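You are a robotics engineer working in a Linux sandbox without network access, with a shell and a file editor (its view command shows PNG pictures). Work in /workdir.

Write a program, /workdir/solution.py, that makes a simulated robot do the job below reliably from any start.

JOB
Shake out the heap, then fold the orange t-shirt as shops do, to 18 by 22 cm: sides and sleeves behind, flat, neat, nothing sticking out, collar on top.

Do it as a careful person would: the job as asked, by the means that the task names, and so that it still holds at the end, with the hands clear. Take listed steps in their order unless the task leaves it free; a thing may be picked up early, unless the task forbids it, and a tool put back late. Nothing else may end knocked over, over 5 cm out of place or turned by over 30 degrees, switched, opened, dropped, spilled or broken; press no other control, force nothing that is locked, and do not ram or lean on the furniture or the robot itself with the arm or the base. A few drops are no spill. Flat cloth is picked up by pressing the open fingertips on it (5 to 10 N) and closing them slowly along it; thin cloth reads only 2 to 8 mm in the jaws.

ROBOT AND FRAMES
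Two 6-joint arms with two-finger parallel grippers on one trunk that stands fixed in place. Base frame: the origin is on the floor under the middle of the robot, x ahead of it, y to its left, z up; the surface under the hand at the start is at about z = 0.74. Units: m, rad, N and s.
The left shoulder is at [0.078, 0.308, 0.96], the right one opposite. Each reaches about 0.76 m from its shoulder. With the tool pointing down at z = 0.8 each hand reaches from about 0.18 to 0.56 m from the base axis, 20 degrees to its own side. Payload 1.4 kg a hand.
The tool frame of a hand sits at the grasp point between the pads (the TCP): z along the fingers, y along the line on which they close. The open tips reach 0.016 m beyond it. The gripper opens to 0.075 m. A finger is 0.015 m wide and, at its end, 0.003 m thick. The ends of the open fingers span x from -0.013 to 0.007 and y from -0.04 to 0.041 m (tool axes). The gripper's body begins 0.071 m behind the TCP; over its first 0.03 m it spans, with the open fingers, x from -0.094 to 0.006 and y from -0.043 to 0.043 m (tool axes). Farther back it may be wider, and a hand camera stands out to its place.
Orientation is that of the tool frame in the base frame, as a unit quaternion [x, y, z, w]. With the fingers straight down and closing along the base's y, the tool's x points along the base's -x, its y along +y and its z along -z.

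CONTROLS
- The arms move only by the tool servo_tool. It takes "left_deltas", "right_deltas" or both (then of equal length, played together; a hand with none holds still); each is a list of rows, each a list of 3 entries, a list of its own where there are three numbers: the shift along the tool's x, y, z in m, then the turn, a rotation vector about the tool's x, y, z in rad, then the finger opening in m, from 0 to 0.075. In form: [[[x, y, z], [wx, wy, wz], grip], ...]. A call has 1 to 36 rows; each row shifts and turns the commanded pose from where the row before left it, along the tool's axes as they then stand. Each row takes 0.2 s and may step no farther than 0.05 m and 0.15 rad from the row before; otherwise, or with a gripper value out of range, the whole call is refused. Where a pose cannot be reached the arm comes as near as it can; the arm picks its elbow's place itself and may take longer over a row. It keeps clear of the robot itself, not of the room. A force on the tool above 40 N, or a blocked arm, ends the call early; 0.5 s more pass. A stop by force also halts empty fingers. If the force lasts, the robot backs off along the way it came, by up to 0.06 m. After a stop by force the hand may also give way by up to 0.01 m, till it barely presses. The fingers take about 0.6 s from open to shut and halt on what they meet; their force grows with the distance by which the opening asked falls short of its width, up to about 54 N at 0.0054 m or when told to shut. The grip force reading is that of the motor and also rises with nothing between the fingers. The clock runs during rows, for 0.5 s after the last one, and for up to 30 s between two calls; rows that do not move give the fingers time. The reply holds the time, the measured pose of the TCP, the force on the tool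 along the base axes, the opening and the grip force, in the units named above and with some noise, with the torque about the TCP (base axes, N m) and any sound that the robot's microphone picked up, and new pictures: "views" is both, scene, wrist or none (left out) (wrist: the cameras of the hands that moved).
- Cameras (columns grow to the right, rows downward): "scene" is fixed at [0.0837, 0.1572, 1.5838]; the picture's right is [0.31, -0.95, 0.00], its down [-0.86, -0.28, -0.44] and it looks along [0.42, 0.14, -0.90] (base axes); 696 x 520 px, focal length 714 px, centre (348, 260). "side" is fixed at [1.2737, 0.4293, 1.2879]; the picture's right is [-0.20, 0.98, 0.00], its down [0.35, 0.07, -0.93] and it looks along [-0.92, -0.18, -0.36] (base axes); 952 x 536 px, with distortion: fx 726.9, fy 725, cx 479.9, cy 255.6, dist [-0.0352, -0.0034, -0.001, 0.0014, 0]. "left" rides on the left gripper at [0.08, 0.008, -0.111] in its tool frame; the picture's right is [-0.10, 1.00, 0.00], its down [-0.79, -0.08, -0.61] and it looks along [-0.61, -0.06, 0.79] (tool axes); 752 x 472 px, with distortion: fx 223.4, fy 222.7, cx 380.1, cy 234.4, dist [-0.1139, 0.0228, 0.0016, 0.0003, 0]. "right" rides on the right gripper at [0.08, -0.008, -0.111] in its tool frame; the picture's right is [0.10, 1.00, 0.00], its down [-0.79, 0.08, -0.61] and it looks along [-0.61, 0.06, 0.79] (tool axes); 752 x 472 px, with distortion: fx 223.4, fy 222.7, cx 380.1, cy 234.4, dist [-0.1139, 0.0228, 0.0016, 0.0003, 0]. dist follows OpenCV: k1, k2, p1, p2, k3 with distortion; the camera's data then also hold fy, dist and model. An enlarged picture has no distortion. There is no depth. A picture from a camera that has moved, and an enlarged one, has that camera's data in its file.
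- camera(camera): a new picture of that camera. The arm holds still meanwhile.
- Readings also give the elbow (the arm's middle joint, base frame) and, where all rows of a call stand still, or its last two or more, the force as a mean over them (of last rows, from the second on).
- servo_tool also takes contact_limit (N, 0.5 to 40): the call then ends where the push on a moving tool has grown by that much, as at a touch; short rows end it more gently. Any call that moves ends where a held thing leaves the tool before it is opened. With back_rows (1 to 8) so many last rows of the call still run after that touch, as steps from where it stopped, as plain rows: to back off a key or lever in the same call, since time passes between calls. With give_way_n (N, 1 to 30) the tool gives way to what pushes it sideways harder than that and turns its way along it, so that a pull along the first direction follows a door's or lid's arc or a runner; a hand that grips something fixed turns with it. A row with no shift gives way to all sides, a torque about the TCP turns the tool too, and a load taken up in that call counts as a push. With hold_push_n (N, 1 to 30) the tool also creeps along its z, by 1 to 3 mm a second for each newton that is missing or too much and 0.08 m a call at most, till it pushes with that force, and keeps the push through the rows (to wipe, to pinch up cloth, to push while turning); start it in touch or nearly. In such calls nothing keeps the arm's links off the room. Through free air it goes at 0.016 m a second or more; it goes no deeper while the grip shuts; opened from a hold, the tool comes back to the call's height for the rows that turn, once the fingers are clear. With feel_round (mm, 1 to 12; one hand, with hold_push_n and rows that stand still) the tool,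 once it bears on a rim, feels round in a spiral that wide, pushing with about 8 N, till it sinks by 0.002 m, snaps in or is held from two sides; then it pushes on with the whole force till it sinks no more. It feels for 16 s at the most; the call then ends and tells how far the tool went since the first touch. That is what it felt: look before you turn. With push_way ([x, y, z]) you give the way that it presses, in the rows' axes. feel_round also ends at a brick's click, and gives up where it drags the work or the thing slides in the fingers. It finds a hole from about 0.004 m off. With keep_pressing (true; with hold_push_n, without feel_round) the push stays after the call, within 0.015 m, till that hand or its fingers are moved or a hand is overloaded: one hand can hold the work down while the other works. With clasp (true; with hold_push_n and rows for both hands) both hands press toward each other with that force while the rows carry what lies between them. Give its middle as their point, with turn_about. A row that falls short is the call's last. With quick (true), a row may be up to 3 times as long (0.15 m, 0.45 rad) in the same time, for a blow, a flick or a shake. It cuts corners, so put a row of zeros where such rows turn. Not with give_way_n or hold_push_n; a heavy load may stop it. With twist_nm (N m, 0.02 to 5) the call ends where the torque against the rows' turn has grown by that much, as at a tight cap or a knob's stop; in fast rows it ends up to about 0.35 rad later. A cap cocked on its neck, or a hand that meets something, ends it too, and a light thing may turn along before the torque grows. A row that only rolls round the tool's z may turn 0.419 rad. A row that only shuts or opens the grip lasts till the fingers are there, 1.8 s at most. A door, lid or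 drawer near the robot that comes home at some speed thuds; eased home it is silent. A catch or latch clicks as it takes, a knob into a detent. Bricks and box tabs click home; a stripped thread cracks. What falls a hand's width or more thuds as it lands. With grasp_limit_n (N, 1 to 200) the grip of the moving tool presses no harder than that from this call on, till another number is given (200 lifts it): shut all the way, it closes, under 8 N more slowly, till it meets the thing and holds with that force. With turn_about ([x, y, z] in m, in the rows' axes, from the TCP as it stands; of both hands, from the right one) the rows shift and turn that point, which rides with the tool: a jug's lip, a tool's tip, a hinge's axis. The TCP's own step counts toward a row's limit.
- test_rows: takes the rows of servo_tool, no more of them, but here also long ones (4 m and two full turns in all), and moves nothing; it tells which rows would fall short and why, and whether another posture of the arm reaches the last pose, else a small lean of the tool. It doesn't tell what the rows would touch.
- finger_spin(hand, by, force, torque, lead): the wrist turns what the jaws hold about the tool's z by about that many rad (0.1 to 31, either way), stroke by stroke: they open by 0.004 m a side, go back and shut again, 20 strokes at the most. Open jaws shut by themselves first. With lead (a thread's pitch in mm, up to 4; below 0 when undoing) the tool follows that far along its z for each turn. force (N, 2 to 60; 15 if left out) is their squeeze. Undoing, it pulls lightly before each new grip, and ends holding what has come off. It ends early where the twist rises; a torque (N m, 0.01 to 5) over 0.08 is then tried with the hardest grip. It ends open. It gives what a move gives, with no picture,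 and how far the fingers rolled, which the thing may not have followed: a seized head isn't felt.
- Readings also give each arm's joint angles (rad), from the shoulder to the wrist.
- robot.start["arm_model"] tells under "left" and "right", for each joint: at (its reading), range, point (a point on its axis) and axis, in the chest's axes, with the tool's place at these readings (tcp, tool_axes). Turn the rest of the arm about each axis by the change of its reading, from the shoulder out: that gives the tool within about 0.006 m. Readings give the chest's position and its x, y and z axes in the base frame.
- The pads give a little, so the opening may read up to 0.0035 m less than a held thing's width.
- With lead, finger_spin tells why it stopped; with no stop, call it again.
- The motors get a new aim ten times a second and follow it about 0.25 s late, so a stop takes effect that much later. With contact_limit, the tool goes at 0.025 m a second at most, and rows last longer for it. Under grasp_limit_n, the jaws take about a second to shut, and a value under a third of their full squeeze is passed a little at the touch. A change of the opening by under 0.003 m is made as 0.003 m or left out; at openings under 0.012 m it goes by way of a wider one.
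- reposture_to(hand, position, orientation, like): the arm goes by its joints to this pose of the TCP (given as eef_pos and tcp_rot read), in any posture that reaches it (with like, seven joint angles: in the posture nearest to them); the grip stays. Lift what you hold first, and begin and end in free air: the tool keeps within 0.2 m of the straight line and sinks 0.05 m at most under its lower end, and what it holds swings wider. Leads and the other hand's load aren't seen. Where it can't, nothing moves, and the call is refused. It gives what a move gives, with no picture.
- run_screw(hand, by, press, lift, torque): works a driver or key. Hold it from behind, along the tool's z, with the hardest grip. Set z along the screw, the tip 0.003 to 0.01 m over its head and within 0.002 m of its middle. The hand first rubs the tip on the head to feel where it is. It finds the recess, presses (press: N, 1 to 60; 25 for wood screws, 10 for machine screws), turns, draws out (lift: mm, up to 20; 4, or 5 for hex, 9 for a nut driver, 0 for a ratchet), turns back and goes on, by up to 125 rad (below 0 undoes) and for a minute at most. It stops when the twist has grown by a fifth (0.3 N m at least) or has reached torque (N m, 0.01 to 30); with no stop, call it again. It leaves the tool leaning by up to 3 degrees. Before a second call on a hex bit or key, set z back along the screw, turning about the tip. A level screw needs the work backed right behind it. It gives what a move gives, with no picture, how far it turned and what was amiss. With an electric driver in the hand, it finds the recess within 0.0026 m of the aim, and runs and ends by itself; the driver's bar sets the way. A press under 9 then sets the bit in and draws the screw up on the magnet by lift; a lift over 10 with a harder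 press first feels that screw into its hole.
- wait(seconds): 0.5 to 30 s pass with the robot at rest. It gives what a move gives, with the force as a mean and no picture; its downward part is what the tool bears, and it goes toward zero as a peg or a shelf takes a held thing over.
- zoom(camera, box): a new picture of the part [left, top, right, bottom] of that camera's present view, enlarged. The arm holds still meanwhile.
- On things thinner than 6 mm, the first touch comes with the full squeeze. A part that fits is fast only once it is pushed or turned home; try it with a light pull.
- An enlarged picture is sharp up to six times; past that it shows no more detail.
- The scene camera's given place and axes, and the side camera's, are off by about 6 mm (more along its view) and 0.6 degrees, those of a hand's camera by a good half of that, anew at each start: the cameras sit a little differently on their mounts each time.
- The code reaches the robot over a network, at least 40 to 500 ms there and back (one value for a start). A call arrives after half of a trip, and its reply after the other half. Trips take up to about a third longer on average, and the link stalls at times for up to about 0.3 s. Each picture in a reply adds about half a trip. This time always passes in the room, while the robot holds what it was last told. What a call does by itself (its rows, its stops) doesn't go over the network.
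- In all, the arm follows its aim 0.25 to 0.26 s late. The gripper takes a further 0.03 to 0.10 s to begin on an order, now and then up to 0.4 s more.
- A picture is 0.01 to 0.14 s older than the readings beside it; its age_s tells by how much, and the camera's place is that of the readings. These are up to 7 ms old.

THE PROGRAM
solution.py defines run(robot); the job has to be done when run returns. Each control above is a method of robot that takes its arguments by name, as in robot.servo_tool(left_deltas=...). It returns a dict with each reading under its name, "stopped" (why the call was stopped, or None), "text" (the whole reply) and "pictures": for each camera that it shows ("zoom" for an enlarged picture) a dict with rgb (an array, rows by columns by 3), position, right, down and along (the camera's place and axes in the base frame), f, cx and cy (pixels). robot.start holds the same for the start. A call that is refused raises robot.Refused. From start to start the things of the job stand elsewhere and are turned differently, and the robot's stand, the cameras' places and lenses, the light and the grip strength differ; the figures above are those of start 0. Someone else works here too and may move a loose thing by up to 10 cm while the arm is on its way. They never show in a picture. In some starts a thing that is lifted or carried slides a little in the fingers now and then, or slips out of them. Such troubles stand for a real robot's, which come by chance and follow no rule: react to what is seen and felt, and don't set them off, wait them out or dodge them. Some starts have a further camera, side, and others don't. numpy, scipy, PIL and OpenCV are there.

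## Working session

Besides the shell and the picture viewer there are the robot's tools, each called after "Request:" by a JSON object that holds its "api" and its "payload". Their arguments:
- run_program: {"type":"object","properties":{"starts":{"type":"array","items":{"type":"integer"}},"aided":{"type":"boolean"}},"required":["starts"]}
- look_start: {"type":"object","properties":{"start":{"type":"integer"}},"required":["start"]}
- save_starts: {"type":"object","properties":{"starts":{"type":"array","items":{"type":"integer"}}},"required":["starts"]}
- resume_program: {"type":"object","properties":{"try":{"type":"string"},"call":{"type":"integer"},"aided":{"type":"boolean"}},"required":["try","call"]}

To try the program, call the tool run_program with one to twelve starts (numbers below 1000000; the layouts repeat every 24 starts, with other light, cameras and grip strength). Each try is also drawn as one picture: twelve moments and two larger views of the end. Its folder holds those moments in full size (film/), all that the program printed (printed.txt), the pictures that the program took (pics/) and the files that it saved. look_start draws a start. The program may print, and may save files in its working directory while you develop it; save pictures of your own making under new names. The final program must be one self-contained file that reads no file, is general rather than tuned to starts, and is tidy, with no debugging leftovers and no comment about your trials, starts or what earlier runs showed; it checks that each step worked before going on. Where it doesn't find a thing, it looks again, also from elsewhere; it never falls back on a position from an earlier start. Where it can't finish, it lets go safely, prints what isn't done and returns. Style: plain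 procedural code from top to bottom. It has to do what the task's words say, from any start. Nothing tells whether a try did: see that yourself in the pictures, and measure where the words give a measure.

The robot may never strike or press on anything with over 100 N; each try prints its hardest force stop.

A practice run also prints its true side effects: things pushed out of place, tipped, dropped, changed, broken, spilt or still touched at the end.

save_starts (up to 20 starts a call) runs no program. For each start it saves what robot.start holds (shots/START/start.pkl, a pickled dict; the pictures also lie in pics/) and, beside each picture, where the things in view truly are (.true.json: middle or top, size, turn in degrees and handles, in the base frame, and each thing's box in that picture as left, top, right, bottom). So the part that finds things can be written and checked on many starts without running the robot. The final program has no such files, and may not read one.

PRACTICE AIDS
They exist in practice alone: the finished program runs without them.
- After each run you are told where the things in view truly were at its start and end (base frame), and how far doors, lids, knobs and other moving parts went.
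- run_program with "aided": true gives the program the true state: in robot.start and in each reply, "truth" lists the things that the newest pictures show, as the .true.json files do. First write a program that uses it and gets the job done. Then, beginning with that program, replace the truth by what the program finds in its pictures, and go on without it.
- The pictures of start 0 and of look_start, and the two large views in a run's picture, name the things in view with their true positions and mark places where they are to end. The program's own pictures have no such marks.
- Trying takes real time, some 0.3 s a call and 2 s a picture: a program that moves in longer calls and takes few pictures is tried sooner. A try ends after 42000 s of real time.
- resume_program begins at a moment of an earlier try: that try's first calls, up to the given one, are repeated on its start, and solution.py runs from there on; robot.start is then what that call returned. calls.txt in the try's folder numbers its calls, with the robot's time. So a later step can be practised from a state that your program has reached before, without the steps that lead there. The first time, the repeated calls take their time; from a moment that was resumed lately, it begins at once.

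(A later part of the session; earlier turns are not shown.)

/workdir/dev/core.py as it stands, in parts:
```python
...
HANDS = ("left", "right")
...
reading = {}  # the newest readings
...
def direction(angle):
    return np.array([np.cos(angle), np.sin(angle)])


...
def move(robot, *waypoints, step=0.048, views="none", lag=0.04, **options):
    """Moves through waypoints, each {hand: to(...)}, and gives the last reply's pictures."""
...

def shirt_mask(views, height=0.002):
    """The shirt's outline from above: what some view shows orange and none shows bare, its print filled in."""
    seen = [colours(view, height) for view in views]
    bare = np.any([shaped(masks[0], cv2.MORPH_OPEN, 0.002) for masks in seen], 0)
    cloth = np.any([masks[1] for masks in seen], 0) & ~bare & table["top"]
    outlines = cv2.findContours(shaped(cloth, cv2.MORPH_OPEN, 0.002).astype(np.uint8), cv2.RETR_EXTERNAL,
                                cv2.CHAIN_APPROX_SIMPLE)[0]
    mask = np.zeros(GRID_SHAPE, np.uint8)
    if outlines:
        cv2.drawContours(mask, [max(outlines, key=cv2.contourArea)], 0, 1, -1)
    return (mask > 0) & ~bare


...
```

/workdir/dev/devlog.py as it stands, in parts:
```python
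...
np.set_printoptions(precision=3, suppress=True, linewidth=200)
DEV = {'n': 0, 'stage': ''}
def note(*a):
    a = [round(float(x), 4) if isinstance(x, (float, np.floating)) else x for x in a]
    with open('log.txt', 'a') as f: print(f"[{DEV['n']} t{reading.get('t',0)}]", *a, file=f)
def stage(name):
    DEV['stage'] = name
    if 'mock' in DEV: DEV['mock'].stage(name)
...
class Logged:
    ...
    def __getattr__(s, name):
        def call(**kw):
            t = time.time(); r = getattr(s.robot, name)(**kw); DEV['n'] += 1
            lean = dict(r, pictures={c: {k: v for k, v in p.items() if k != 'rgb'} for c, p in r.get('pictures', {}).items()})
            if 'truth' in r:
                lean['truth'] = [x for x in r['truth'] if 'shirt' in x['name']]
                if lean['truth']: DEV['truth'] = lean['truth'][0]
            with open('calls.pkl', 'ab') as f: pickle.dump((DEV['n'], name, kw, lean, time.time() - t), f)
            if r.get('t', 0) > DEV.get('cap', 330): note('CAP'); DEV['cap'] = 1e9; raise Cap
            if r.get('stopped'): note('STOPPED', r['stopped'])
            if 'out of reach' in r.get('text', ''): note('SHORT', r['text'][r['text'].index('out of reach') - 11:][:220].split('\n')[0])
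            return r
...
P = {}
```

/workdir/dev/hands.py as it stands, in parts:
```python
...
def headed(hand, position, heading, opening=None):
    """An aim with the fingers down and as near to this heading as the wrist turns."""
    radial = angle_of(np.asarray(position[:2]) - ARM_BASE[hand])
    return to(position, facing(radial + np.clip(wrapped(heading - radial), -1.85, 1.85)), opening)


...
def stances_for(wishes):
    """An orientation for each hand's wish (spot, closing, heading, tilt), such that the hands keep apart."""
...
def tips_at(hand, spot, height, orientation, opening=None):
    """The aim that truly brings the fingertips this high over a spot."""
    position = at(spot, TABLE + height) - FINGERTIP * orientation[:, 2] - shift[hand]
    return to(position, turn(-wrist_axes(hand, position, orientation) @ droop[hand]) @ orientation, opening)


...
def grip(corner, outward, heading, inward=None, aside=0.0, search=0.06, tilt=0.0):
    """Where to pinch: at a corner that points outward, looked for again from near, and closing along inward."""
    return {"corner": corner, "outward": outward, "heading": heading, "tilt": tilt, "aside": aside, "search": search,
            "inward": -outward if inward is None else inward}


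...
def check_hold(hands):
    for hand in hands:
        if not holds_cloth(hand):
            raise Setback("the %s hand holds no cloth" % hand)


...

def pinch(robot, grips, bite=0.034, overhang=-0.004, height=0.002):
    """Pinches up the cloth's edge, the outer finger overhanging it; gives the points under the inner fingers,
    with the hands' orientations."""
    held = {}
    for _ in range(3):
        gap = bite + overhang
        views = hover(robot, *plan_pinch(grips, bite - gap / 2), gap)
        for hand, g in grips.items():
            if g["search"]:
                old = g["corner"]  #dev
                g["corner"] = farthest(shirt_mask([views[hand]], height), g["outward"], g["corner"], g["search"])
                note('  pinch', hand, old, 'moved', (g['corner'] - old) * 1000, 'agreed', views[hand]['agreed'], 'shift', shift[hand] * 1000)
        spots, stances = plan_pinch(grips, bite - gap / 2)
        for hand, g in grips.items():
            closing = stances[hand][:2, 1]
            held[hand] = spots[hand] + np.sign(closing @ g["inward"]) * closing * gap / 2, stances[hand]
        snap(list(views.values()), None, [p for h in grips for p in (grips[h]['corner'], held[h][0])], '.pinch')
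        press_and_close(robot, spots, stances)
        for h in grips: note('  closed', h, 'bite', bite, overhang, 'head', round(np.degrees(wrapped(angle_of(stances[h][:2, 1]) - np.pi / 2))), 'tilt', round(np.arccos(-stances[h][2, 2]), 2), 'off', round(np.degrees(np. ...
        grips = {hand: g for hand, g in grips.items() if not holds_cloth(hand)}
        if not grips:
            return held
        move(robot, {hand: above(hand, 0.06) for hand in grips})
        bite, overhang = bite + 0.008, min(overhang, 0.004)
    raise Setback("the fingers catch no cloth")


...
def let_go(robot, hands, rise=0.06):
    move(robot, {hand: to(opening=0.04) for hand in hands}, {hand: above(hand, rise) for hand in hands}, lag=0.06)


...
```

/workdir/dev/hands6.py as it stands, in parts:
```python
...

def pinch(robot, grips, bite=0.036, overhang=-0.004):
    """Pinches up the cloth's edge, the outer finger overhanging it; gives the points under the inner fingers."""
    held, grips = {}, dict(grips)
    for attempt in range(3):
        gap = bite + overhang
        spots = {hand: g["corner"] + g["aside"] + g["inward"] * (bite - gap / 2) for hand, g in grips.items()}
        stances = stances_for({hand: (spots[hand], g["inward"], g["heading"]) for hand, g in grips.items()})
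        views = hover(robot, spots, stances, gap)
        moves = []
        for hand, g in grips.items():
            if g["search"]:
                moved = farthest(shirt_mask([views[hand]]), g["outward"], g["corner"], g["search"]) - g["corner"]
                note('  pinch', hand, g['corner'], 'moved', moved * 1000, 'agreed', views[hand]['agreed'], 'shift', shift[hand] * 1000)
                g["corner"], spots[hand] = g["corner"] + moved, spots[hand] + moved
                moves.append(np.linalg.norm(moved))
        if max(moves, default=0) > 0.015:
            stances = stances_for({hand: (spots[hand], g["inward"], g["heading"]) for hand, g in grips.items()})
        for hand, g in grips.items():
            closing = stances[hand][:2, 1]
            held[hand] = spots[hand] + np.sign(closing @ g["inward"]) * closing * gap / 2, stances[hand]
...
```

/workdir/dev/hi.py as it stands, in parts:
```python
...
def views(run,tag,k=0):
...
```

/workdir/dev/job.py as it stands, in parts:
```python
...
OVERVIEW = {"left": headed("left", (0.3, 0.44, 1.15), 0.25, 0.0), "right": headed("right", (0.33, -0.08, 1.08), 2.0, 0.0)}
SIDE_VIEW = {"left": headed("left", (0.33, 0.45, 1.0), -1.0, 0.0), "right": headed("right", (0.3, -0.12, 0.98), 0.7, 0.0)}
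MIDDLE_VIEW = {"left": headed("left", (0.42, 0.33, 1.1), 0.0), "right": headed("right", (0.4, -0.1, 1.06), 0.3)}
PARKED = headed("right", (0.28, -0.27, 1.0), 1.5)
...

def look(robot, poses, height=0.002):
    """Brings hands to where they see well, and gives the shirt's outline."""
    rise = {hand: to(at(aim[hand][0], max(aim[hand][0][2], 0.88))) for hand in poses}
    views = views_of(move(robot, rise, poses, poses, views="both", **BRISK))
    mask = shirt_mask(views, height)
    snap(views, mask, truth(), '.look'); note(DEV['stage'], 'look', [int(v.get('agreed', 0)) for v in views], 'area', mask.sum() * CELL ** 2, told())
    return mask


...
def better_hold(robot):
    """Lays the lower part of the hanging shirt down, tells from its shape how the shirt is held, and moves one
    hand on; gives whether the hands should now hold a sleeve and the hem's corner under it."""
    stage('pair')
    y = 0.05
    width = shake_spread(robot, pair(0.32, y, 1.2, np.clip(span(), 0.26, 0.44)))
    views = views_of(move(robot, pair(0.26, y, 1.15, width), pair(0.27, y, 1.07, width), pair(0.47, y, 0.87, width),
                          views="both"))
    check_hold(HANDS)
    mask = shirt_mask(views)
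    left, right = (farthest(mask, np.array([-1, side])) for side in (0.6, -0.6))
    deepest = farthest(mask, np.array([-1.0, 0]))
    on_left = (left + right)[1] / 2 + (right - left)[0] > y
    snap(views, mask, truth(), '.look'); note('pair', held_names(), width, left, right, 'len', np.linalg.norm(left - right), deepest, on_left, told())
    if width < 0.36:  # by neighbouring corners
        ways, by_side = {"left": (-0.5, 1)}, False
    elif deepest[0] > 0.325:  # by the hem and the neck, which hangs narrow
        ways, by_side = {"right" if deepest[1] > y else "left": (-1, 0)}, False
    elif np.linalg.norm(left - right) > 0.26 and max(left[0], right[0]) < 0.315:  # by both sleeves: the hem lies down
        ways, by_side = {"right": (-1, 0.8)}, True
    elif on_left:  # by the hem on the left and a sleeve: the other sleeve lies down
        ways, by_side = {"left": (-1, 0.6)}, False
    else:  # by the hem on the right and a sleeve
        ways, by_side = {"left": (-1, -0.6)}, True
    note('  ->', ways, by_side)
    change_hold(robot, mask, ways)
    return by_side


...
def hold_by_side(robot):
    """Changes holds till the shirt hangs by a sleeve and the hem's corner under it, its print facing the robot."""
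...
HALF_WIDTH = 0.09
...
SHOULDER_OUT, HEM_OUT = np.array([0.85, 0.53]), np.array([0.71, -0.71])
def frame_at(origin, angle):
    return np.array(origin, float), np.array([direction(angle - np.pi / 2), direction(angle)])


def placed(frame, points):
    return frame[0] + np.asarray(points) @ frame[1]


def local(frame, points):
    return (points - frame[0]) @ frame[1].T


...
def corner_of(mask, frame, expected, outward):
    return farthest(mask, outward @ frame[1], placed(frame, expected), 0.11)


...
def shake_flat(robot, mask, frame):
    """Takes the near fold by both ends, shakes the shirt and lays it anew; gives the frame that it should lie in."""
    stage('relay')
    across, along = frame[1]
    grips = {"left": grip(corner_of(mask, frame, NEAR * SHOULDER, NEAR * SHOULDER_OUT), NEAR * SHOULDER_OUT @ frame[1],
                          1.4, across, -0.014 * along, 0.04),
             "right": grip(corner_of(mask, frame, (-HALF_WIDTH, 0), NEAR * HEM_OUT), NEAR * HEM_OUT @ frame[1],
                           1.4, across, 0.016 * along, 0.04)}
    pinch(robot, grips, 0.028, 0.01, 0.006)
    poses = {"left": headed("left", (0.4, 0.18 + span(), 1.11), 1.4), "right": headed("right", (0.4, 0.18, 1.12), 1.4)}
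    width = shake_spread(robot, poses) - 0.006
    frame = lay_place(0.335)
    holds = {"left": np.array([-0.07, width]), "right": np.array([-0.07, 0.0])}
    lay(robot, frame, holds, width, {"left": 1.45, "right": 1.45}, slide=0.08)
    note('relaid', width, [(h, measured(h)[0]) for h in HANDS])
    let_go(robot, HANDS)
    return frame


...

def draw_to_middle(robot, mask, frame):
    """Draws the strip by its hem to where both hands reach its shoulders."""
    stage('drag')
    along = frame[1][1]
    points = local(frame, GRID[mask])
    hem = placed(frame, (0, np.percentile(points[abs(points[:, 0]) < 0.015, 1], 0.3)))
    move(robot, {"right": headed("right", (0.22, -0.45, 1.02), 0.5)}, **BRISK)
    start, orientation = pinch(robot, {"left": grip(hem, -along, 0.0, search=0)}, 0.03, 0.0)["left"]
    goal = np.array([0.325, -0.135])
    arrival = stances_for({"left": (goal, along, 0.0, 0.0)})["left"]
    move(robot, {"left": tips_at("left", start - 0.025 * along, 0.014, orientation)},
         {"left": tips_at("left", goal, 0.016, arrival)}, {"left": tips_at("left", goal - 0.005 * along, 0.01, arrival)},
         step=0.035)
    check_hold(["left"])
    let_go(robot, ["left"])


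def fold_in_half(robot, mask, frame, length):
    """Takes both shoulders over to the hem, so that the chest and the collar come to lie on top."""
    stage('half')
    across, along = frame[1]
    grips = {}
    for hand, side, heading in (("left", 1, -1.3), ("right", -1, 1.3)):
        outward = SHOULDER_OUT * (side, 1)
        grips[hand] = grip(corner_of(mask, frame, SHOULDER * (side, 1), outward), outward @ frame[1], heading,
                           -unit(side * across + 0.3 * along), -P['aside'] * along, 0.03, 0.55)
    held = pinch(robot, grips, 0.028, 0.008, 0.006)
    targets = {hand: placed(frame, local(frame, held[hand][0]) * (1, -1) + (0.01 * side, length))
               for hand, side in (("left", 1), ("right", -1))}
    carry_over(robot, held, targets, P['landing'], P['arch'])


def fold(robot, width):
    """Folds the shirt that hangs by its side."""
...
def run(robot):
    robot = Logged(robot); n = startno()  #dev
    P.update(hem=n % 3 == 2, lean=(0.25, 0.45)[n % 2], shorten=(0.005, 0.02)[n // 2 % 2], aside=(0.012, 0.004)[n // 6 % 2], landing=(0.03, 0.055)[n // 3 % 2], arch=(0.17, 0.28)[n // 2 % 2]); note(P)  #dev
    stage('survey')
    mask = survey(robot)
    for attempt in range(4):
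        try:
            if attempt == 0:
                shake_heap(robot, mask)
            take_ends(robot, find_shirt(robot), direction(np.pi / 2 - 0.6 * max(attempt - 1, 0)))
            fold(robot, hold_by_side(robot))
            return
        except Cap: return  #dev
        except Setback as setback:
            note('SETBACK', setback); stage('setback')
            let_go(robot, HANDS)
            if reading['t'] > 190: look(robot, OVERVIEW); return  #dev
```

```bash
cd /workdir/dev && python - <<'EOF'
s=open('job.py').read()
s=s.replace('''MIDDLE_VIEW = {"left": headed("left", (0.42, 0.33, 1.1), 0.0), "right": headed("right", (0.4, -0.1, 1.06), 0.3)}''',
'''MIDDLE_VIEW = {"left": headed("left", (0.33, 0.26, 0.98), -1.57, 0.0), "right": headed("right", (0.33, -0.15, 0.98), 1.57, 0.0)}''')
s=s.replace('''def fold_in_half(''','''def draw_to_middle2(robot, mask, frame):
    """Draws the strip by its hem to where both hands reach its shoulders."""
    stage('drag')
    across, along = frame[1]
    grips = {}
    for hand, side, heading in (("left", 1, -1.3), ("right", -1, 1.3)):
        outward = HEM_OUT * (side, 1)
        grips[hand] = grip(corner_of(mask, frame, (side * HALF_WIDTH, 0), outward), outward @ frame[1], heading,
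                           -side * across, 0.014 * along, 0.03, 0.55)
    held = pinch(robot, grips, 0.028, 0.008, 0.004)
    goal = frame_at((0.325, -0.16), np.pi / 2)
    spots = {hand: local(frame, held[hand][0]) * (1.12, 1) for hand in HANDS}
    arrivals = stances_for({hand: (placed(goal, spots[hand]), goal[1][0], grips[hand]["heading"], 0.55) for hand in HANDS})
    move(robot, {hand: tips_at(hand, placed(frame, spots[hand] - (0, 0.025)), 0.014, held[hand][1]) for hand in HANDS},
         *({hand: tips_at(hand, placed(goal, spots[hand] - (0, on)), height, arrivals[hand]) for hand in HANDS}
           for on, height in ((-0.005, 0.016), (0, 0.01))), step=0.035)
    check_hold(HANDS)
    let_go(robot, HANDS)


def fold_in_half(''')
s=s.replace("    draw_to_middle(robot, mask, frame)\n","    (draw_to_middle2 if P['drag2'] else draw_to_middle)(robot, mask, frame)\n")
s=s.replace("goal = np.array([0.325, -0.135])","goal = np.array([0.325, -0.13])")
s=s.replace("P.update(hem=n % 3 == 2,","P.update(drag2=n % 4 in (0, 3), hem=n % 3 == 2,")
s=s.replace('''    for attempt in range(4):
        try:''','''    for attempt in range(6):
        try:''')
s=s.replace('''            fold(robot, hold_by_side(robot))
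            return
''','''            fold(robot, hold_by_side(robot))
            if time.time() - DEV['t0'] < 5200 and 'mock' not in DEV: P['drag2'] = not P['drag2']; note('AGAIN'); continue  #dev
            return
''')
s=s.replace("            if reading['t'] > 190: look(robot, OVERVIEW); return  #dev\n","            if time.time() - DEV['t0'] > 6500: look(robot, OVERVIEW); return  #dev\n")
s=s.replace("direction(np.pi / 2 - 0.6 * max(attempt - 1, 0))","direction(np.pi / 2 - 0.6 * (attempt % 3 == 2))")
open('job.py','w').write(s)
s=open('devlog.py').read()
s=s.replace("DEV = {'n': 0, 'stage': ''}","DEV = {'n': 0, 'stage': '', 't0': time.time()}")
s=s.replace("if r.get('t', 0) > DEV.get('cap', 330):","if time.time() - DEV['t0'] > DEV.get('cap', 8700):")
open('devlog.py','w').write(s)
EOF
cat core.py hands.py job.py devlog.py > ../solution.py; for b in 0.49,0.15,0.8 0.46,0.27,0.72; do BASIN=$b python mock.py 52 53 54| awk '{k=$1" "$2} k!=p{print; p=k}'; done; tail -14 /tmp/000_start52/log.txt | cut -c1-220
```

```text
CLOSE drag 130.1 0.042
CLOSE half 141.2 0.034
CLOSE end 150.8 0.022
52 time 153.10000000000008
UNREACHABLE lay 85.9 right [0.44  0.299 1.263] -0.02 [ 1.028  1.008  0.549 -0.576  0.    -0.372]
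CLOSE half 143.2 0.034
CLOSE end 152.8 0.022
53 time 155.10000000000005
CLOSE half 142.7 0.019
CLOSE end 152.7 0.02
54 time 155.00000000000006
CLOSE drag 133.7 0.037
CLOSE half 141.0 0.034
CLOSE end 150.6 0.022
52 time 152.90000000000003
UNREACHABLE lay 85.9 right [0.401 0.323 1.263] -0.02 [ 1.089  1.005  0.552 -0.576  0.    -0.311]
CLOSE half 143.6 0.034
CLOSE end 153.2 0.022
53 time 155.50000000000003
CLOSE half 142.3 0.019
CLOSE end 152.3 0.021
54 time 154.60000000000002
[60 t131.8]   pinch left [0.418 0.28 ] moved [2. 2.] agreed 78.0 shift [-0.01   0.07  -0.013]
[60 t131.8]   pinch right [0.246 0.246] moved [ 2. -2.] agreed 50.0 shift [-0.    -0.004 -0.006]
[61 t133.7]   closed left bite 0.028 0.008 head -80 tilt 0.52 off 0 lag [-0. -0.  0.] 0 w 0.004 50.0
[61 t133.7]   closed right bite 0.028 0.008 head 100 tilt 0.52 off 0 lag [ 0. -0. -0.] 0 w 0.004 50.0
[64 t141.0] drag look [101, 107, 0] area 0.0729 open 0.9 top 0.75 [0. 0. 0. 0. 0. 0. 0. 0. 0. 0. 0. 0. 0. 0. 0.]
[64 t141.0]   profile [-0.002  0.414] [-0.087 -0.087 -0.089 -0.087 -0.088 -0.088 -0.088  0.087  0.087  0.087  0.087  0.088  0.088  0.088]
[64 t141.0] strip [ 0.325 -0.148] 90 0.414
[65 t143.3]   pinch left [0.411 0.247] moved [ 0. 14.] agreed 18.0 shift [ 0.029  0.101 -0.022]
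[65 t143.3]   pinch right [0.238 0.247] moved [-2.  2.] agreed 81.0 shift [-0.008 -0.006  0.01 ]
[66 t145.2]   closed left bite 0.028 0.008 head -73 tilt 0.52 off 0 lag [-0. -0.  0.] 0 w 0.004 50.0
[66 t145.2]   closed right bite 0.028 0.008 head 81 tilt 0.52 off 7 lag [ 0. -0. -0.] 0 w 0.004 50.0
[67 t149.3]   over [('left', array([ 0.393, -0.115,  0.809]), array([-0., -0.,  0.]), 0.004), ('right', array([ 0.253, -0.121,  0.809]), array([ 0., -0., -0.]), 0.004)]
[69 t152.9] end look [88, 92, 0] area 0.0327 open 0.9 top 0.75 [0. 0. 0. 0. 0. 0. 0. 0. 0. 0. 0. 0. 0. 0. 0.]
[69 t152.9] END [0.19  0.172] 0.9999 open 0.9 top 0.75 [0. 0. 0. 0. 0. 0. 0. 0. 0. 0. 0. 0. 0. 0. 0.]
```

```bash
cd /workdir/dev && python - <<'EOF'
import re
s=open('job.py').read()
s=s.replace("def look(robot, poses, height=0.002):","def look(robot, poses):").replace("mask = shirt_mask(views, height)","mask = shirt_mask(views)")
s=re.sub(r"(look\(robot, [^\n]*?), 0\.0(04|08|15)\)",r"\1)",s)
s=s.replace("0.028, 0.01, 0.006)","0.028, 0.01)").replace("0.028, 0.008, 0.004)","0.028, 0.008)").replace("0.028, 0.008, 0.006)","0.028, 0.008)")
open('job.py','w').write(s)
s=open('hands.py').read()
s=s.replace("overhang=-0.004, height=0.002)","overhang=-0.004)").replace("shirt_mask([views[hand]], height)","shirt_mask([views[hand]])")
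open('hands.py','w').write(s)
s=open('core.py').read()
s=s.replace("def shirt_mask(views, height=0.002):","def shirt_mask(views, height=0.003):")
open('core.py','w').write(s)
EOF
grep -n "look(robot\|pinch(robot" job.py; cat core.py hands.py job.py devlog.py > ../solution.py; python mock.py 52 53 | awk '{k=$1" "$2} k!=p{print; p=k}'; tail -9 /tmp/000_start52/log.txt | cut -c1-220
```

```text
24:def look(robot, poses):
36:        mask = look(robot, poses)
74:    pinch(robot, {"left": grip(*tip_of(mask, way), -0.3)})
79:    mask = look(robot, {"right": headed("right", (0.33, -0.03, 0.98), 1.57)})
83:    pinch(robot, {"right": grip(*tip_of(mask, unit(end - hand)), 1.0)})
105:    pinch(robot, grips, 0.032)
295:    pinch(robot, grips, 0.028, 0.01)
310:        mask = look(robot, OVERVIEW)
326:    held = pinch(robot, {"left": grip(tip, outward, 1.0, -across, search=0.04)}, 0.028, -0.002)
349:    start, orientation = pinch(robot, {"left": grip(hem, -along, 0.0, search=0)}, 0.03, 0.0)["left"]
368:    held = pinch(robot, grips, 0.028, 0.008)
388:    held = pinch(robot, grips, 0.028, 0.008)
398:    mask = look(robot, {"left": OVERVIEW["left"]})
401:    mask = look(robot, MIDDLE_VIEW)
404:    mask = look(robot, MIDDLE_VIEW)
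425:            if time.time() - DEV['t0'] > 6500: look(robot, OVERVIEW); return  #dev
CLOSE drag 129.9 0.044
CLOSE half 141.0 0.034
CLOSE end 150.6 0.027
52 time 152.90000000000006
UNREACHABLE lay 85.7 right [0.44  0.299 1.263] -0.02 [ 1.028  1.008  0.549 -0.576  0.    -0.372]
CLOSE half 143.0 0.034
CLOSE end 152.6 0.027
53 time 154.90000000000006
[64 t141.0]   profile [-0.002  0.426] [-0.089 -0.089 -0.089 -0.089 -0.089 -0.089 -0.089  0.089  0.089  0.089  0.089  0.089  0.089  0.089]
[64 t141.0] strip [ 0.325 -0.154] 90 0.428
[65 t143.3]   pinch left [0.413 0.253] moved [-0.8  5.6] agreed 67.0 shift [-0.025  0.063 -0.012]
[65 t143.3]   pinch right [0.237 0.253] moved [-1.2 -1.2] agreed 99.0 shift [-0.001  0.     0.002]
[66 t145.2]   closed left bite 0.028 0.008 head -73 tilt 0.52 off 0 lag [ 0.  0. -0.] 0 w 0.004 50.0
[66 t145.2]   closed right bite 0.028 0.008 head 80 tilt 0.52 off 7 lag [ 0. -0. -0.] 0 w 0.004 50.0
[67 t149.3]   over [('left', array([ 0.393, -0.111,  0.809]), array([ 0.,  0., -0.]), 0.004), ('right', array([ 0.252, -0.122,  0.809]), array([ 0., -0., -0.]), 0.004)]
[69 t152.9] end look [90, 83, 0] area 0.039 open 0.9 top 0.75 [0. 0. 0. 0. 0. 0. 0. 0. 0. 0. 0. 0. 0. 0. 0.]
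[69 t152.9] END [0.18  0.218] 0.9943 open 0.9 top 0.75 [0. 0. 0. 0. 0. 0. 0. 0. 0. 0. 0. 0. 0. 0. 0.]
```

Request:
{"api": "run_program", "payload": {"starts": [52,53,54,55,56,57,58,59,60,61,62,63], "aided": true}}

```text
start 52: the program ran to its end; ended at 265 s after 118 calls; force stops 2, the hardest at 40 N; side effects: none; picture: runs/014_start52/film.png
truly, at the start (base frame, m): orange t-shirt middle [0.367, 0.401, 0.772], its own corners (two of the hem, then the upper outer ends) [[0.446, 0.405, 0.741], [0.374, 0.396, 0.741], [0.318, 0.499, 0.741], [0.422, 0.324, 0.741]], the middle of its top edge [0.283, 0.423, 0.745], 20% lying open; red mailer left inner wall middle [0.29, -0.108, 0.741], turned to 0.0 degrees (shut 90.0, open 0.0); red mailer left wall top middle [0.29, -0.143, 0.741], turned to 0.0 degrees (shut 90.0, open 0.0); red mailer left outer wall middle [0.29, -0.179, 0.741], turned to -0.0 degrees (shut 90.0, open 0.0); red mailer left front ear middle [0.205, -0.191, 0.741], turned to -0.0 degrees (shut 90.0, open 0.0); red mailer left back ear middle [0.375, -0.191, 0.741], turned to 0.0 degrees (shut 90.0, open 0.0); red mailer left lid wing middle [0.461, -0.199, 0.741], turned to 0.0 degrees (shut 90.0, open 0.0); red mailer middle [0.29, -0.3, 0.741], turned -90.0 degrees; red mailer front wall middle [0.204, -0.3, 0.741], turned to 0.0 degrees (shut 90.0, open 0.0); red mailer back wall middle [0.377, -0.3, 0.741], turned to -0.0 degrees (shut 90.0, open 0.0); enamel basin middle [0.608, 0.073, 0.78], turned -80.0 degrees; red mailer lid middle [0.461, -0.3, 0.741], turned to -0.0 degrees (shut 90.0, open 0.0)
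truly, at the end (base frame, m): orange t-shirt middle [0.44, 0.006, 0.752], its own corners (two of the hem, then the upper outer ends) [[0.364, -0.012, 0.746], [0.475, -0.246, 0.744], [0.325, -0.063, 0.746], [0.41, 0.215, 0.744]], the middle of its top edge [0.424, 0.151, 0.745], 36% lying open; red mailer left inner wall middle [0.29, -0.108, 0.741], turned to 0.0 degrees (shut 90.0, open 0.0); red mailer left wall top middle [0.29, -0.143, 0.741], turned to 0.0 degrees (shut 90.0, open 0.0); red mailer left outer wall middle [0.29, -0.179, 0.741], turned to -0.0 degrees (shut 90.0, open 0.0); red mailer left back ear middle [0.375, -0.191, 0.741], turned to 0.0 degrees (shut 90.0, open 0.0); red mailer left front ear middle [0.205, -0.191, 0.741], turned to -0.0 degrees (shut 90.0, open 0.0); red mailer left lid wing middle [0.461, -0.199, 0.741], turned to 0.0 degrees (shut 90.0, open 0.0); red mailer middle [0.29, -0.3, 0.741], turned -90.0 degrees; red mailer back wall middle [0.377, -0.3, 0.741], turned to -0.0 degrees (shut 90.0, open 0.0); red mailer front wall middle [0.204, -0.3, 0.741], turned to -0.0 degrees (shut 90.0, open 0.0); red mailer lid middle [0.461, -0.3, 0.741], turned to 0.0 degrees (shut 90.0, open 0.0)
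truly, parts that move: red mailer left inner wall turns from 90 (shut) to 0 (open) degrees: 0 at the start, 0 to 0 on the way, 0 at the end; red mailer left wall top turns from 90 (shut) to 0 (open) degrees: 0 at the start, 0 to 0 on the way, 0 at the end; red mailer left outer wall turns from 90 (shut) to 0 (open) degrees: -0 at the start, -0 to -0 on the way, -0 at the end; red mailer left front ear turns from 90 (shut) to 0 (open) degrees: -0 at the start, -0 to -0 on the way, -0 at the end; red mailer left back ear turns from 90 (shut) to 0 (open) degrees: 0 at the start, 0 to 0 on the way, 0 at the end; red mailer left lid wing turns from 90 (shut) to 0 (open) degrees: 0 at the start, 0 to 0 on the way, 0 at the end; red mailer front wall turns from 90 (shut) to 0 (open) degrees: 0 at the start, 0 to 0 on the way, -0 at the end; red mailer back wall turns from 90 (shut) to 0 (open) degrees: -0 at the start, -0 to -0 on the way, -0 at the end

start 53: the program ran to its end; ended at 309 s after 116 calls; force stops 0; side effects: boat tee is still touched; picture: runs/014_start53/film.png
truly, at the start (base frame, m): orange t-shirt middle [0.373, 0.369, 0.772], its own corners (two of the hem, then the upper outer ends) [[0.294, 0.365, 0.741], [0.366, 0.374, 0.741], [0.422, 0.271, 0.741], [0.318, 0.446, 0.741]], the middle of its top edge [0.457, 0.347, 0.745], 21% lying open; red mailer left inner wall middle [0.29, -0.158, 0.741], turned to 0.0 degrees (shut 90.0, open 0.0); red mailer left wall top middle [0.29, -0.193, 0.741], turned to 0.0 degrees (shut 90.0, open 0.0); red mailer left outer wall middle [0.29, -0.229, 0.741], turned to -0.0 degrees (shut 90.0, open 0.0); red mailer left front ear middle [0.205, -0.241, 0.741], turned to -0.0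 degrees (shut 90.0, open 0.0); red mailer left back ear middle [0.375, -0.241, 0.741], turned to 0.0 degrees (shut 90.0, open 0.0); red mailer left lid wing middle [0.461, -0.249, 0.741], turned to 0.0 degrees (shut 90.0, open 0.0); enamel basin middle [0.613, 0.067, 0.78], turned -92.0 degrees; red mailer middle [0.29, -0.35, 0.741], turned -90.0 degrees; red mailer front wall middle [0.204, -0.35, 0.741], turned to 0.0 degrees (shut 90.0, open 0.0)
truly, at the end (base frame, m): orange t-shirt middle [0.359, 0.414, 0.747], its own corners (two of the hem, then the upper outer ends) [[0.506, 0.227, 0.753], [0.292, 0.212, 0.755], [0.417, 0.461, 0.755], [0.525, 0.566, 0.75]], the middle of its top edge [0.275, 0.595, 0.741], 62% lying open; enamel basin middle [0.613, 0.067, 0.78], turned -92.0 degrees; red mailer left inner wall middle [0.29, -0.158, 0.741], turned to 0.0 degrees (shut 90.0, open 0.0); red mailer left wall top middle [0.29, -0.193, 0.741], turned to 0.0 degrees (shut 90.0, open 0.0)
truly, parts that move: red mailer left inner wall turns from 90 (shut) to 0 (open) degrees: 0 at the start, 0 to 0 on the way, 0 at the end; red mailer left wall top turns from 90 (shut) to 0 (open) degrees: 0 at the start, 0 to 0 on the way, 0 at the end; red mailer left outer wall turns from 90 (shut) to 0 (open) degrees: -0 at the start, -0 to -0 on the way, -0 at the end; red mailer left front ear turns from 90 (shut) to 0 (open) degrees: -0 at the start, -0 to -0 on the way, -0 at the end; red mailer left back ear turns from 90 (shut) to 0 (open) degrees: 0 at the start, 0 to 0 on the way, 0 at the end; red mailer left lid wing turns from 90 (shut) to 0 (open) degrees: 0 at the start, 0 to 0 on the way, 0 at the end; red mailer front wall turns from 90 (shut) to 0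 (open) degrees: 0 at the start, 0 to 0 on the way, 0 at the end; red mailer back wall turns from 90 (shut) to 0 (open) degrees: -0 at the start, -0 to -0 on the way, -0 at the end

start 54: the program ran to its end; ended at 317 s after 135 calls; force stops 0; side effects: none; picture: runs/014_start54/film.png
truly, at the start (base frame, m): orange t-shirt middle [0.373, 0.319, 0.772], its own corners (two of the hem, then the upper outer ends) [[0.294, 0.315, 0.741], [0.366, 0.324, 0.741], [0.422, 0.221, 0.741], [0.318, 0.396, 0.741]], the middle of its top edge [0.457, 0.297, 0.745], 21% lying open; red mailer left inner wall middle [0.29, -0.208, 0.741], turned to 0.0 degrees (shut 90.0, open 0.0); red mailer left wall top middle [0.29, -0.243, 0.741], turned to 0.0 degrees (shut 90.0, open 0.0); red mailer left outer wall middle [0.29, -0.279, 0.741], turned to -0.0 degrees (shut 90.0, open 0.0); red mailer left front ear middle [0.205, -0.291, 0.741], turned to -0.0 degrees (shut 90.0, open 0.0); enamel basin middle [0.61, -0.006, 0.78], turned -83.0 degrees; red mailer left back ear middle [0.375, -0.291, 0.741], turned to 0.0 degrees (shut 90.0, open 0.0)
truly, at the end (base frame, m): orange t-shirt middle [0.371, 0.398, 0.756], its own corners (two of the hem, then the upper outer ends) [[0.454, 0.201, 0.75], [0.226, 0.276, 0.742], [0.415, 0.476, 0.777], [0.535, 0.454, 0.747]], the middle of its top edge [0.317, 0.409, 0.746], 48% lying open; red mailer left inner wall middle [0.29, -0.208, 0.741], turned to 0.0 degrees (shut 90.0, open 0.0); red mailer left wall top middle [0.29, -0.243, 0.741], turned to 0.0 degrees (shut 90.0, open 0.0); red mailer left outer wall middle [0.29, -0.279, 0.741], turned to -0.0 degrees (shut 90.0, open 0.0); red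 mailer left back ear middle [0.375, -0.291, 0.741], turned to 0.0 degrees (shut 90.0, open 0.0); red mailer left front ear middle [0.205, -0.291, 0.741], turned to -0.0 degrees (shut 90.0, open 0.0); enamel basin middle [0.61, -0.006, 0.78], turned -83.0 degrees
truly, parts that move: red mailer left inner wall turns from 90 (shut) to 0 (open) degrees: 0 at the start, 0 to 0 on the way, 0 at the end; red mailer left wall top turns from 90 (shut) to 0 (open) degrees: 0 at the start, 0 to 0 on the way, 0 at the end; red mailer left outer wall turns from 90 (shut) to 0 (open) degrees: -0 at the start, -0 to -0 on the way, -0 at the end; red mailer left front ear turns from 90 (shut) to 0 (open) degrees: -0 at the start, -0 to -0 on the way, -0 at the end; red mailer left back ear turns from 90 (shut) to 0 (open) degrees: 0 at the start, 0 to 0 on the way, 0 at the end; red mailer left lid wing turns from 90 (shut) to 0 (open) degrees: 0 at the start, 0 to 0 on the way, 0 at the end; red mailer back wall turns from 90 (shut) to 0 (open) degrees: -0 at the start, -0 to -0 on the way, -0 at the end; red mailer front wall turns from 90 (shut) to 0 (open) degrees: 0 at the start, 0 to 0 on the way, 0 at the end

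start 55: the program ran to its end; ended at 263 s after 101 calls; force stops 1, the hardest at 40 N; side effects: none; picture: runs/014_start55/film.png
truly, at the start (base frame, m): orange t-shirt middle [0.367, 0.401, 0.772], its own corners (two of the hem, then the upper outer ends) [[0.446, 0.405, 0.741], [0.374, 0.396, 0.741], [0.318, 0.499, 0.741], [0.422, 0.324, 0.741]], the middle of its top edge [0.283, 0.423, 0.745], 20% lying open; red mailer left inner wall middle [0.29, -0.108, 0.741], turned to 0.0 degrees (shut 90.0, open 0.0); red mailer left wall top middle [0.29, -0.143, 0.741], turned to 0.0 degrees (shut 90.0, open 0.0); red mailer left outer wall middle [0.29, -0.179, 0.741], turned to -0.0 degrees (shut 90.0, open 0.0); red mailer left front ear middle [0.205, -0.191, 0.741], turned to -0.0 degrees (shut 90.0, open 0.0); red mailer left back ear middle [0.375, -0.191, 0.741], turned to 0.0 degrees (shut 90.0, open 0.0); red mailer left lid wing middle [0.461, -0.199, 0.741], turned to 0.0 degrees (shut 90.0, open 0.0); red mailer middle [0.29, -0.3, 0.741], turned -90.0 degrees; red mailer front wall middle [0.204, -0.3, 0.741], turned to 0.0 degrees (shut 90.0, open 0.0); red mailer back wall middle [0.377, -0.3, 0.741], turned to -0.0 degrees (shut 90.0, open 0.0); enamel basin middle [0.61, 0.116, 0.78], turned -80.0 degrees; red mailer lid middle [0.461, -0.3, 0.741], turned to -0.0 degrees (shut 90.0, open 0.0)
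truly, at the end (base frame, m): orange t-shirt middle [0.321, 0.473, 0.753], its own corners (two of the hem, then the upper outer ends) [[0.423, 0.252, 0.743], [0.203, 0.337, 0.764], [0.381, 0.554, 0.755], [0.438, 0.533, 0.744]], the middle of its top edge [0.275, 0.612, 0.745], 48% lying open; red mailer left inner wall middle [0.29, -0.108, 0.741], turned to 0.0 degrees (shut 90.0, open 0.0); red mailer left wall top middle [0.29, -0.143, 0.741], turned to 0.0 degrees (shut 90.0, open 0.0); red mailer left outer wall middle [0.29, -0.179, 0.741], turned to -0.0 degrees (shut 90.0, open 0.0); red mailer left back ear middle [0.375, -0.191, 0.741], turned to 0.0 degrees (shut 90.0, open 0.0); red mailer left front ear middle [0.205, -0.191, 0.741], turned to -0.0 degrees (shut 90.0, open 0.0); red mailer left lid wing middle [0.461, -0.199, 0.741], turned to 0.0 degrees (shut 90.0, open 0.0); red mailer middle [0.29, -0.3, 0.741], turned -90.0 degrees; red mailer back wall middle [0.377, -0.3, 0.741], turned to -0.0 degrees (shut 90.0, open 0.0); red mailer front wall middle [0.204, -0.3, 0.741], turned to -0.0 degrees (shut 90.0, open 0.0); red mailer lid middle [0.461, -0.3, 0.741], turned to 0.0 degrees (shut 90.0, open 0.0)
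truly, parts that move: red mailer left inner wall turns from 90 (shut) to 0 (open) degrees: 0 at the start, 0 to 0 on the way, 0 at the end; red mailer left wall top turns from 90 (shut) to 0 (open) degrees: 0 at the start, 0 to 0 on the way, 0 at the end; red mailer left outer wall turns from 90 (shut) to 0 (open) degrees: -0 at the start, -0 to -0 on the way, -0 at the end; red mailer left front ear turns from 90 (shut) to 0 (open) degrees: -0 at the start, -0 to -0 on the way, -0 at the end; red mailer left back ear turns from 90 (shut) to 0 (open) degrees: 0 at the start, 0 to 0 on the way, 0 at the end; red mailer left lid wing turns from 90 (shut) to 0 (open) degrees: 0 at the start, 0 to 0 on the way, 0 at the end; red mailer front wall turns from 90 (shut) to 0 (open) degrees: 0 at the start, 0 to 0 on the way, -0 at the end; red mailer back wall turns from 90 (shut) to 0 (open) degrees: -0 at the start, -0 to -0 on the way, -0 at the end

start 56: the program ran to its end; ended at 296 s after 127 calls; force stops 0; side effects: none; picture: runs/014_start56/film.png
truly, at the start (base frame, m): orange t-shirt middle [0.417, 0.301, 0.772], its own corners (two of the hem, then the upper outer ends) [[0.496, 0.305, 0.741], [0.424, 0.296, 0.741], [0.368, 0.399, 0.741], [0.472, 0.224, 0.741]], the middle of its top edge [0.333, 0.323, 0.745], 20% lying open; red mailer left inner wall middle [0.34, -0.208, 0.741], turned to 0.0 degrees (shut 90.0, open 0.0); red mailer left wall top middle [0.34, -0.243, 0.741], turned to 0.0 degrees (shut 90.0, open 0.0); red mailer left outer wall middle [0.34, -0.279, 0.741], turned to -0.0 degrees (shut 90.0, open 0.0); red mailer left front ear middle [0.255, -0.291, 0.741], turned to -0.0 degrees (shut 90.0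, open 0.0); red mailer left back ear middle [0.425, -0.291, 0.741], turned to 0.0 degrees (shut 90.0, open 0.0); enamel basin middle [0.652, -0.019, 0.78], turned -93.0 degrees
truly, at the end (base frame, m): orange t-shirt middle [0.359, 0.374, 0.765], its own corners (two of the hem, then the upper outer ends) [[0.297, 0.275, 0.762], [0.293, 0.375, 0.742], [0.375, 0.385, 0.742], [0.385, 0.32, 0.792]], the middle of its top edge [0.403, 0.326, 0.758], 28% lying open; red mailer left inner wall middle [0.34, -0.208, 0.741], turned to 0.0 degrees (shut 90.0, open 0.0); red mailer left wall top middle [0.34, -0.243, 0.741], turned to 0.0 degrees (shut 90.0, open 0.0); red mailer left outer wall middle [0.34, -0.279, 0.741], turned to -0.0 degrees (shut 90.0, open 0.0); red mailer left front ear middle [0.255, -0.291, 0.741], turned to -0.0 degrees (shut 90.0, open 0.0); red mailer left lid wing middle [0.511, -0.299, 0.741], turned to 0.0 degrees (shut 90.0, open 0.0)
truly, parts that move: red mailer left inner wall turns from 90 (shut) to 0 (open) degrees: 0 at the start, 0 to 0 on the way, 0 at the end; red mailer left wall top turns from 90 (shut) to 0 (open) degrees: 0 at the start, 0 to 0 on the way, 0 at the end; red mailer left outer wall turns from 90 (shut) to 0 (open) degrees: -0 at the start, -0 to -0 on the way, -0 at the end; red mailer left front ear turns from 90 (shut) to 0 (open) degrees: -0 at the start, -0 to -0 on the way, -0 at the end; red mailer left back ear turns from 90 (shut) to 0 (open) degrees: 0 at the start, 0 to 0 on the way, 0 at the end; red mailer left lid wing turns from 90 (shut) to 0 (open) degrees: 0 at the start, 0 to 0 on the way, 0 at the end; red mailer front wall turns from 90 (shut) to 0 (open) degrees: 0 at the start, 0 to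 0 on the way, 0 at the end; red mailer back wall turns from 90 (shut) to 0 (open) degrees: -0 at the start, -0 to -0 on the way, -0 at the end

start 57: the program ran to its end; ended at 323 s after 111 calls; force stops 0; side effects: boat tee is still touched; picture: runs/014_start57/film.png
truly, at the start (base frame, m): orange t-shirt middle [0.367, 0.301, 0.772], its own corners (two of the hem, then the upper outer ends) [[0.446, 0.305, 0.741], [0.374, 0.296, 0.741], [0.318, 0.399, 0.741], [0.422, 0.224, 0.741]], the middle of its top edge [0.283, 0.323, 0.745], 20% lying open; red mailer left inner wall middle [0.29, -0.208, 0.741], turned to 0.0 degrees (shut 90.0, open 0.0); red mailer left wall top middle [0.29, -0.243, 0.741], turned to 0.0 degrees (shut 90.0, open 0.0); red mailer left outer wall middle [0.29, -0.279, 0.741], turned to -0.0 degrees (shut 90.0, open 0.0); red mailer left front ear middle [0.205, -0.291, 0.741], turned to -0.0 degrees (shut 90.0, open 0.0); red mailer left back ear middle [0.375, -0.291, 0.741], turned to 0.0 degrees (shut 90.0, open 0.0); enamel basin middle [0.625, -0.037, 0.78], turned -95.0 degrees
truly, at the end (base frame, m): orange t-shirt middle [0.354, 0.419, 0.753], its own corners (two of the hem, then the upper outer ends) [[0.44, 0.239, 0.759], [0.258, 0.283, 0.742], [0.347, 0.55, 0.753], [0.478, 0.458, 0.741]], the middle of its top edge [0.295, 0.578, 0.744], 50% lying open; red mailer left inner wall middle [0.29, -0.208, 0.741], turned to 0.0 degrees (shut 90.0, open 0.0)
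truly, parts that move: red mailer left inner wall turns from 90 (shut) to 0 (open) degrees: 0 at the start, 0 to 0 on the way, 0 at the end; red mailer left wall top turns from 90 (shut) to 0 (open) degrees: 0 at the start, 0 to 0 on the way, 0 at the end; red mailer left outer wall turns from 90 (shut) to 0 (open) degrees: -0 at the start, -0 to -0 on the way, -0 at the end; red mailer left front ear turns from 90 (shut) to 0 (open) degrees: -0 at the start, -0 to -0 on the way, -0 at the end; red mailer left back ear turns from 90 (shut) to 0 (open) degrees: 0 at the start, 0 to 0 on the way, 0 at the end; red mailer left lid wing turns from 90 (shut) to 0 (open) degrees: 0 at the start, 0 to 0 on the way, 0 at the end; red mailer back wall turns from 90 (shut) to 0 (open) degrees: -0 at the start, -0 to -0 on the way, -0 at the end; red mailer front wall turns from 90 (shut) to 0 (open) degrees: 0 at the start, 0 to 0 on the way, 0 at the end

start 58: the program ran to its end; ended at 281 s after 118 calls; force stops 0; side effects: none; picture: runs/014_start58/film.png
truly, at the start (base frame, m): orange t-shirt middle [0.373, 0.369, 0.772], its own corners (two of the hem, then the upper outer ends) [[0.294, 0.365, 0.741], [0.366, 0.374, 0.741], [0.422, 0.271, 0.741], [0.318, 0.446, 0.741]], the middle of its top edge [0.457, 0.347, 0.745], 21% lying open; red mailer left inner wall middle [0.29, -0.158, 0.741], turned to 0.0 degrees (shut 90.0, open 0.0); red mailer left wall top middle [0.29, -0.193, 0.741], turned to 0.0 degrees (shut 90.0, open 0.0); red mailer left outer wall middle [0.29, -0.229, 0.741], turned to -0.0 degrees (shut 90.0, open 0.0); red mailer left front ear middle [0.205, -0.241, 0.741], turned to -0.0 degrees (shut 90.0,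 open 0.0); red mailer left back ear middle [0.375, -0.241, 0.741], turned to 0.0 degrees (shut 90.0, open 0.0); red mailer left lid wing middle [0.461, -0.249, 0.741], turned to 0.0 degrees (shut 90.0, open 0.0); enamel basin middle [0.617, 0.058, 0.78], turned -98.0 degrees; red mailer middle [0.29, -0.35, 0.741], turned -90.0 degrees; red mailer front wall middle [0.204, -0.35, 0.741], turned to 0.0 degrees (shut 90.0, open 0.0); red mailer back wall middle [0.377, -0.35, 0.741], turned to -0.0 degrees (shut 90.0, open 0.0)
truly, at the end (base frame, m): orange t-shirt middle [0.426, -0.012, 0.751], its own corners (two of the hem, then the upper outer ends) [[0.448, -0.263, 0.759], [0.38, -0.024, 0.742], [0.507, 0.161, 0.77], [0.29, -0.117, 0.741]], the middle of its top edge [0.362, 0.119, 0.742], 44% lying open; red mailer left inner wall middle [0.29, -0.158, 0.741], turned to 0.0 degrees (shut 90.0, open 0.0); red mailer left wall top middle [0.29, -0.193, 0.741], turned to 0.0 degrees (shut 90.0, open 0.0); red mailer left outer wall middle [0.29, -0.229, 0.741], turned to -0.0 degrees (shut 90.0, open 0.0); red mailer left back ear middle [0.375, -0.241, 0.741], turned to 0.0 degrees (shut 90.0, open 0.0); red mailer left front ear middle [0.205, -0.241, 0.741], turned to -0.0 degrees (shut 90.0, open 0.0); red mailer left lid wing middle [0.461, -0.249, 0.741], turned to 0.0 degrees (shut 90.0, open 0.0); red mailer middle [0.29, -0.35, 0.741], turned -90.0 degrees; red mailer front wall middle [0.204, -0.35, 0.741], turned to -0.0 degrees (shut 90.0, open 0.0); enamel basin middle [0.644, 0.02, 0.78], turned -100.0 degrees
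truly, parts that move: red mailer left inner wall turns from 90 (shut) to 0 (open) degrees: 0 at the start, 0 to 0 on the way, 0 at the end; red mailer left wall top turns from 90 (shut) to 0 (open) degrees: 0 at the start, 0 to 0 on the way, 0 at the end; red mailer left outer wall turns from 90 (shut) to 0 (open) degrees: -0 at the start, -0 to -0 on the way, -0 at the end; red mailer left front ear turns from 90 (shut) to 0 (open) degrees: -0 at the start, -0 to -0 on the way, -0 at the end; red mailer left back ear turns from 90 (shut) to 0 (open) degrees: 0 at the start, 0 to 0 on the way, 0 at the end; red mailer left lid wing turns from 90 (shut) to 0 (open) degrees: 0 at the start, 0 to 0 on the way, 0 at the end; red mailer front wall turns from 90 (shut) to 0 (open) degrees: 0 at the start, 0 to 0 on the way, -0 at the end; red mailer back wall turns from 90 (shut) to 0 (open) degrees: -0 at the start, -0 to -0 on the way, -0 at the end

start 59: the program crashed; ended at 299 s after 116 calls; force stops 1, the hardest at 40 N; side effects: none; picture: runs/014_start59/film.png
truly, at the start (base frame, m): orange t-shirt middle [0.373, 0.319, 0.772], its own corners (two of the hem, then the upper outer ends) [[0.294, 0.315, 0.741], [0.366, 0.324, 0.741], [0.422, 0.221, 0.741], [0.318, 0.396, 0.741]], the middle of its top edge [0.457, 0.297, 0.745], 21% lying open; red mailer left inner wall middle [0.29, -0.208, 0.741], turned to 0.0 degrees (shut 90.0, open 0.0); red mailer left wall top middle [0.29, -0.243, 0.741], turned to 0.0 degrees (shut 90.0, open 0.0); red mailer left outer wall middle [0.29, -0.279, 0.741], turned to -0.0 degrees (shut 90.0, open 0.0); red mailer left front ear middle [0.205, -0.291, 0.741], turned to -0.0 degrees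 (shut 90.0, open 0.0); enamel basin middle [0.602, 0.005, 0.78], turned -85.0 degrees; red mailer left back ear middle [0.375, -0.291, 0.741], turned to 0.0 degrees (shut 90.0, open 0.0); red mailer left lid wing middle [0.461, -0.299, 0.741], turned to 0.0 degrees (shut 90.0, open 0.0)
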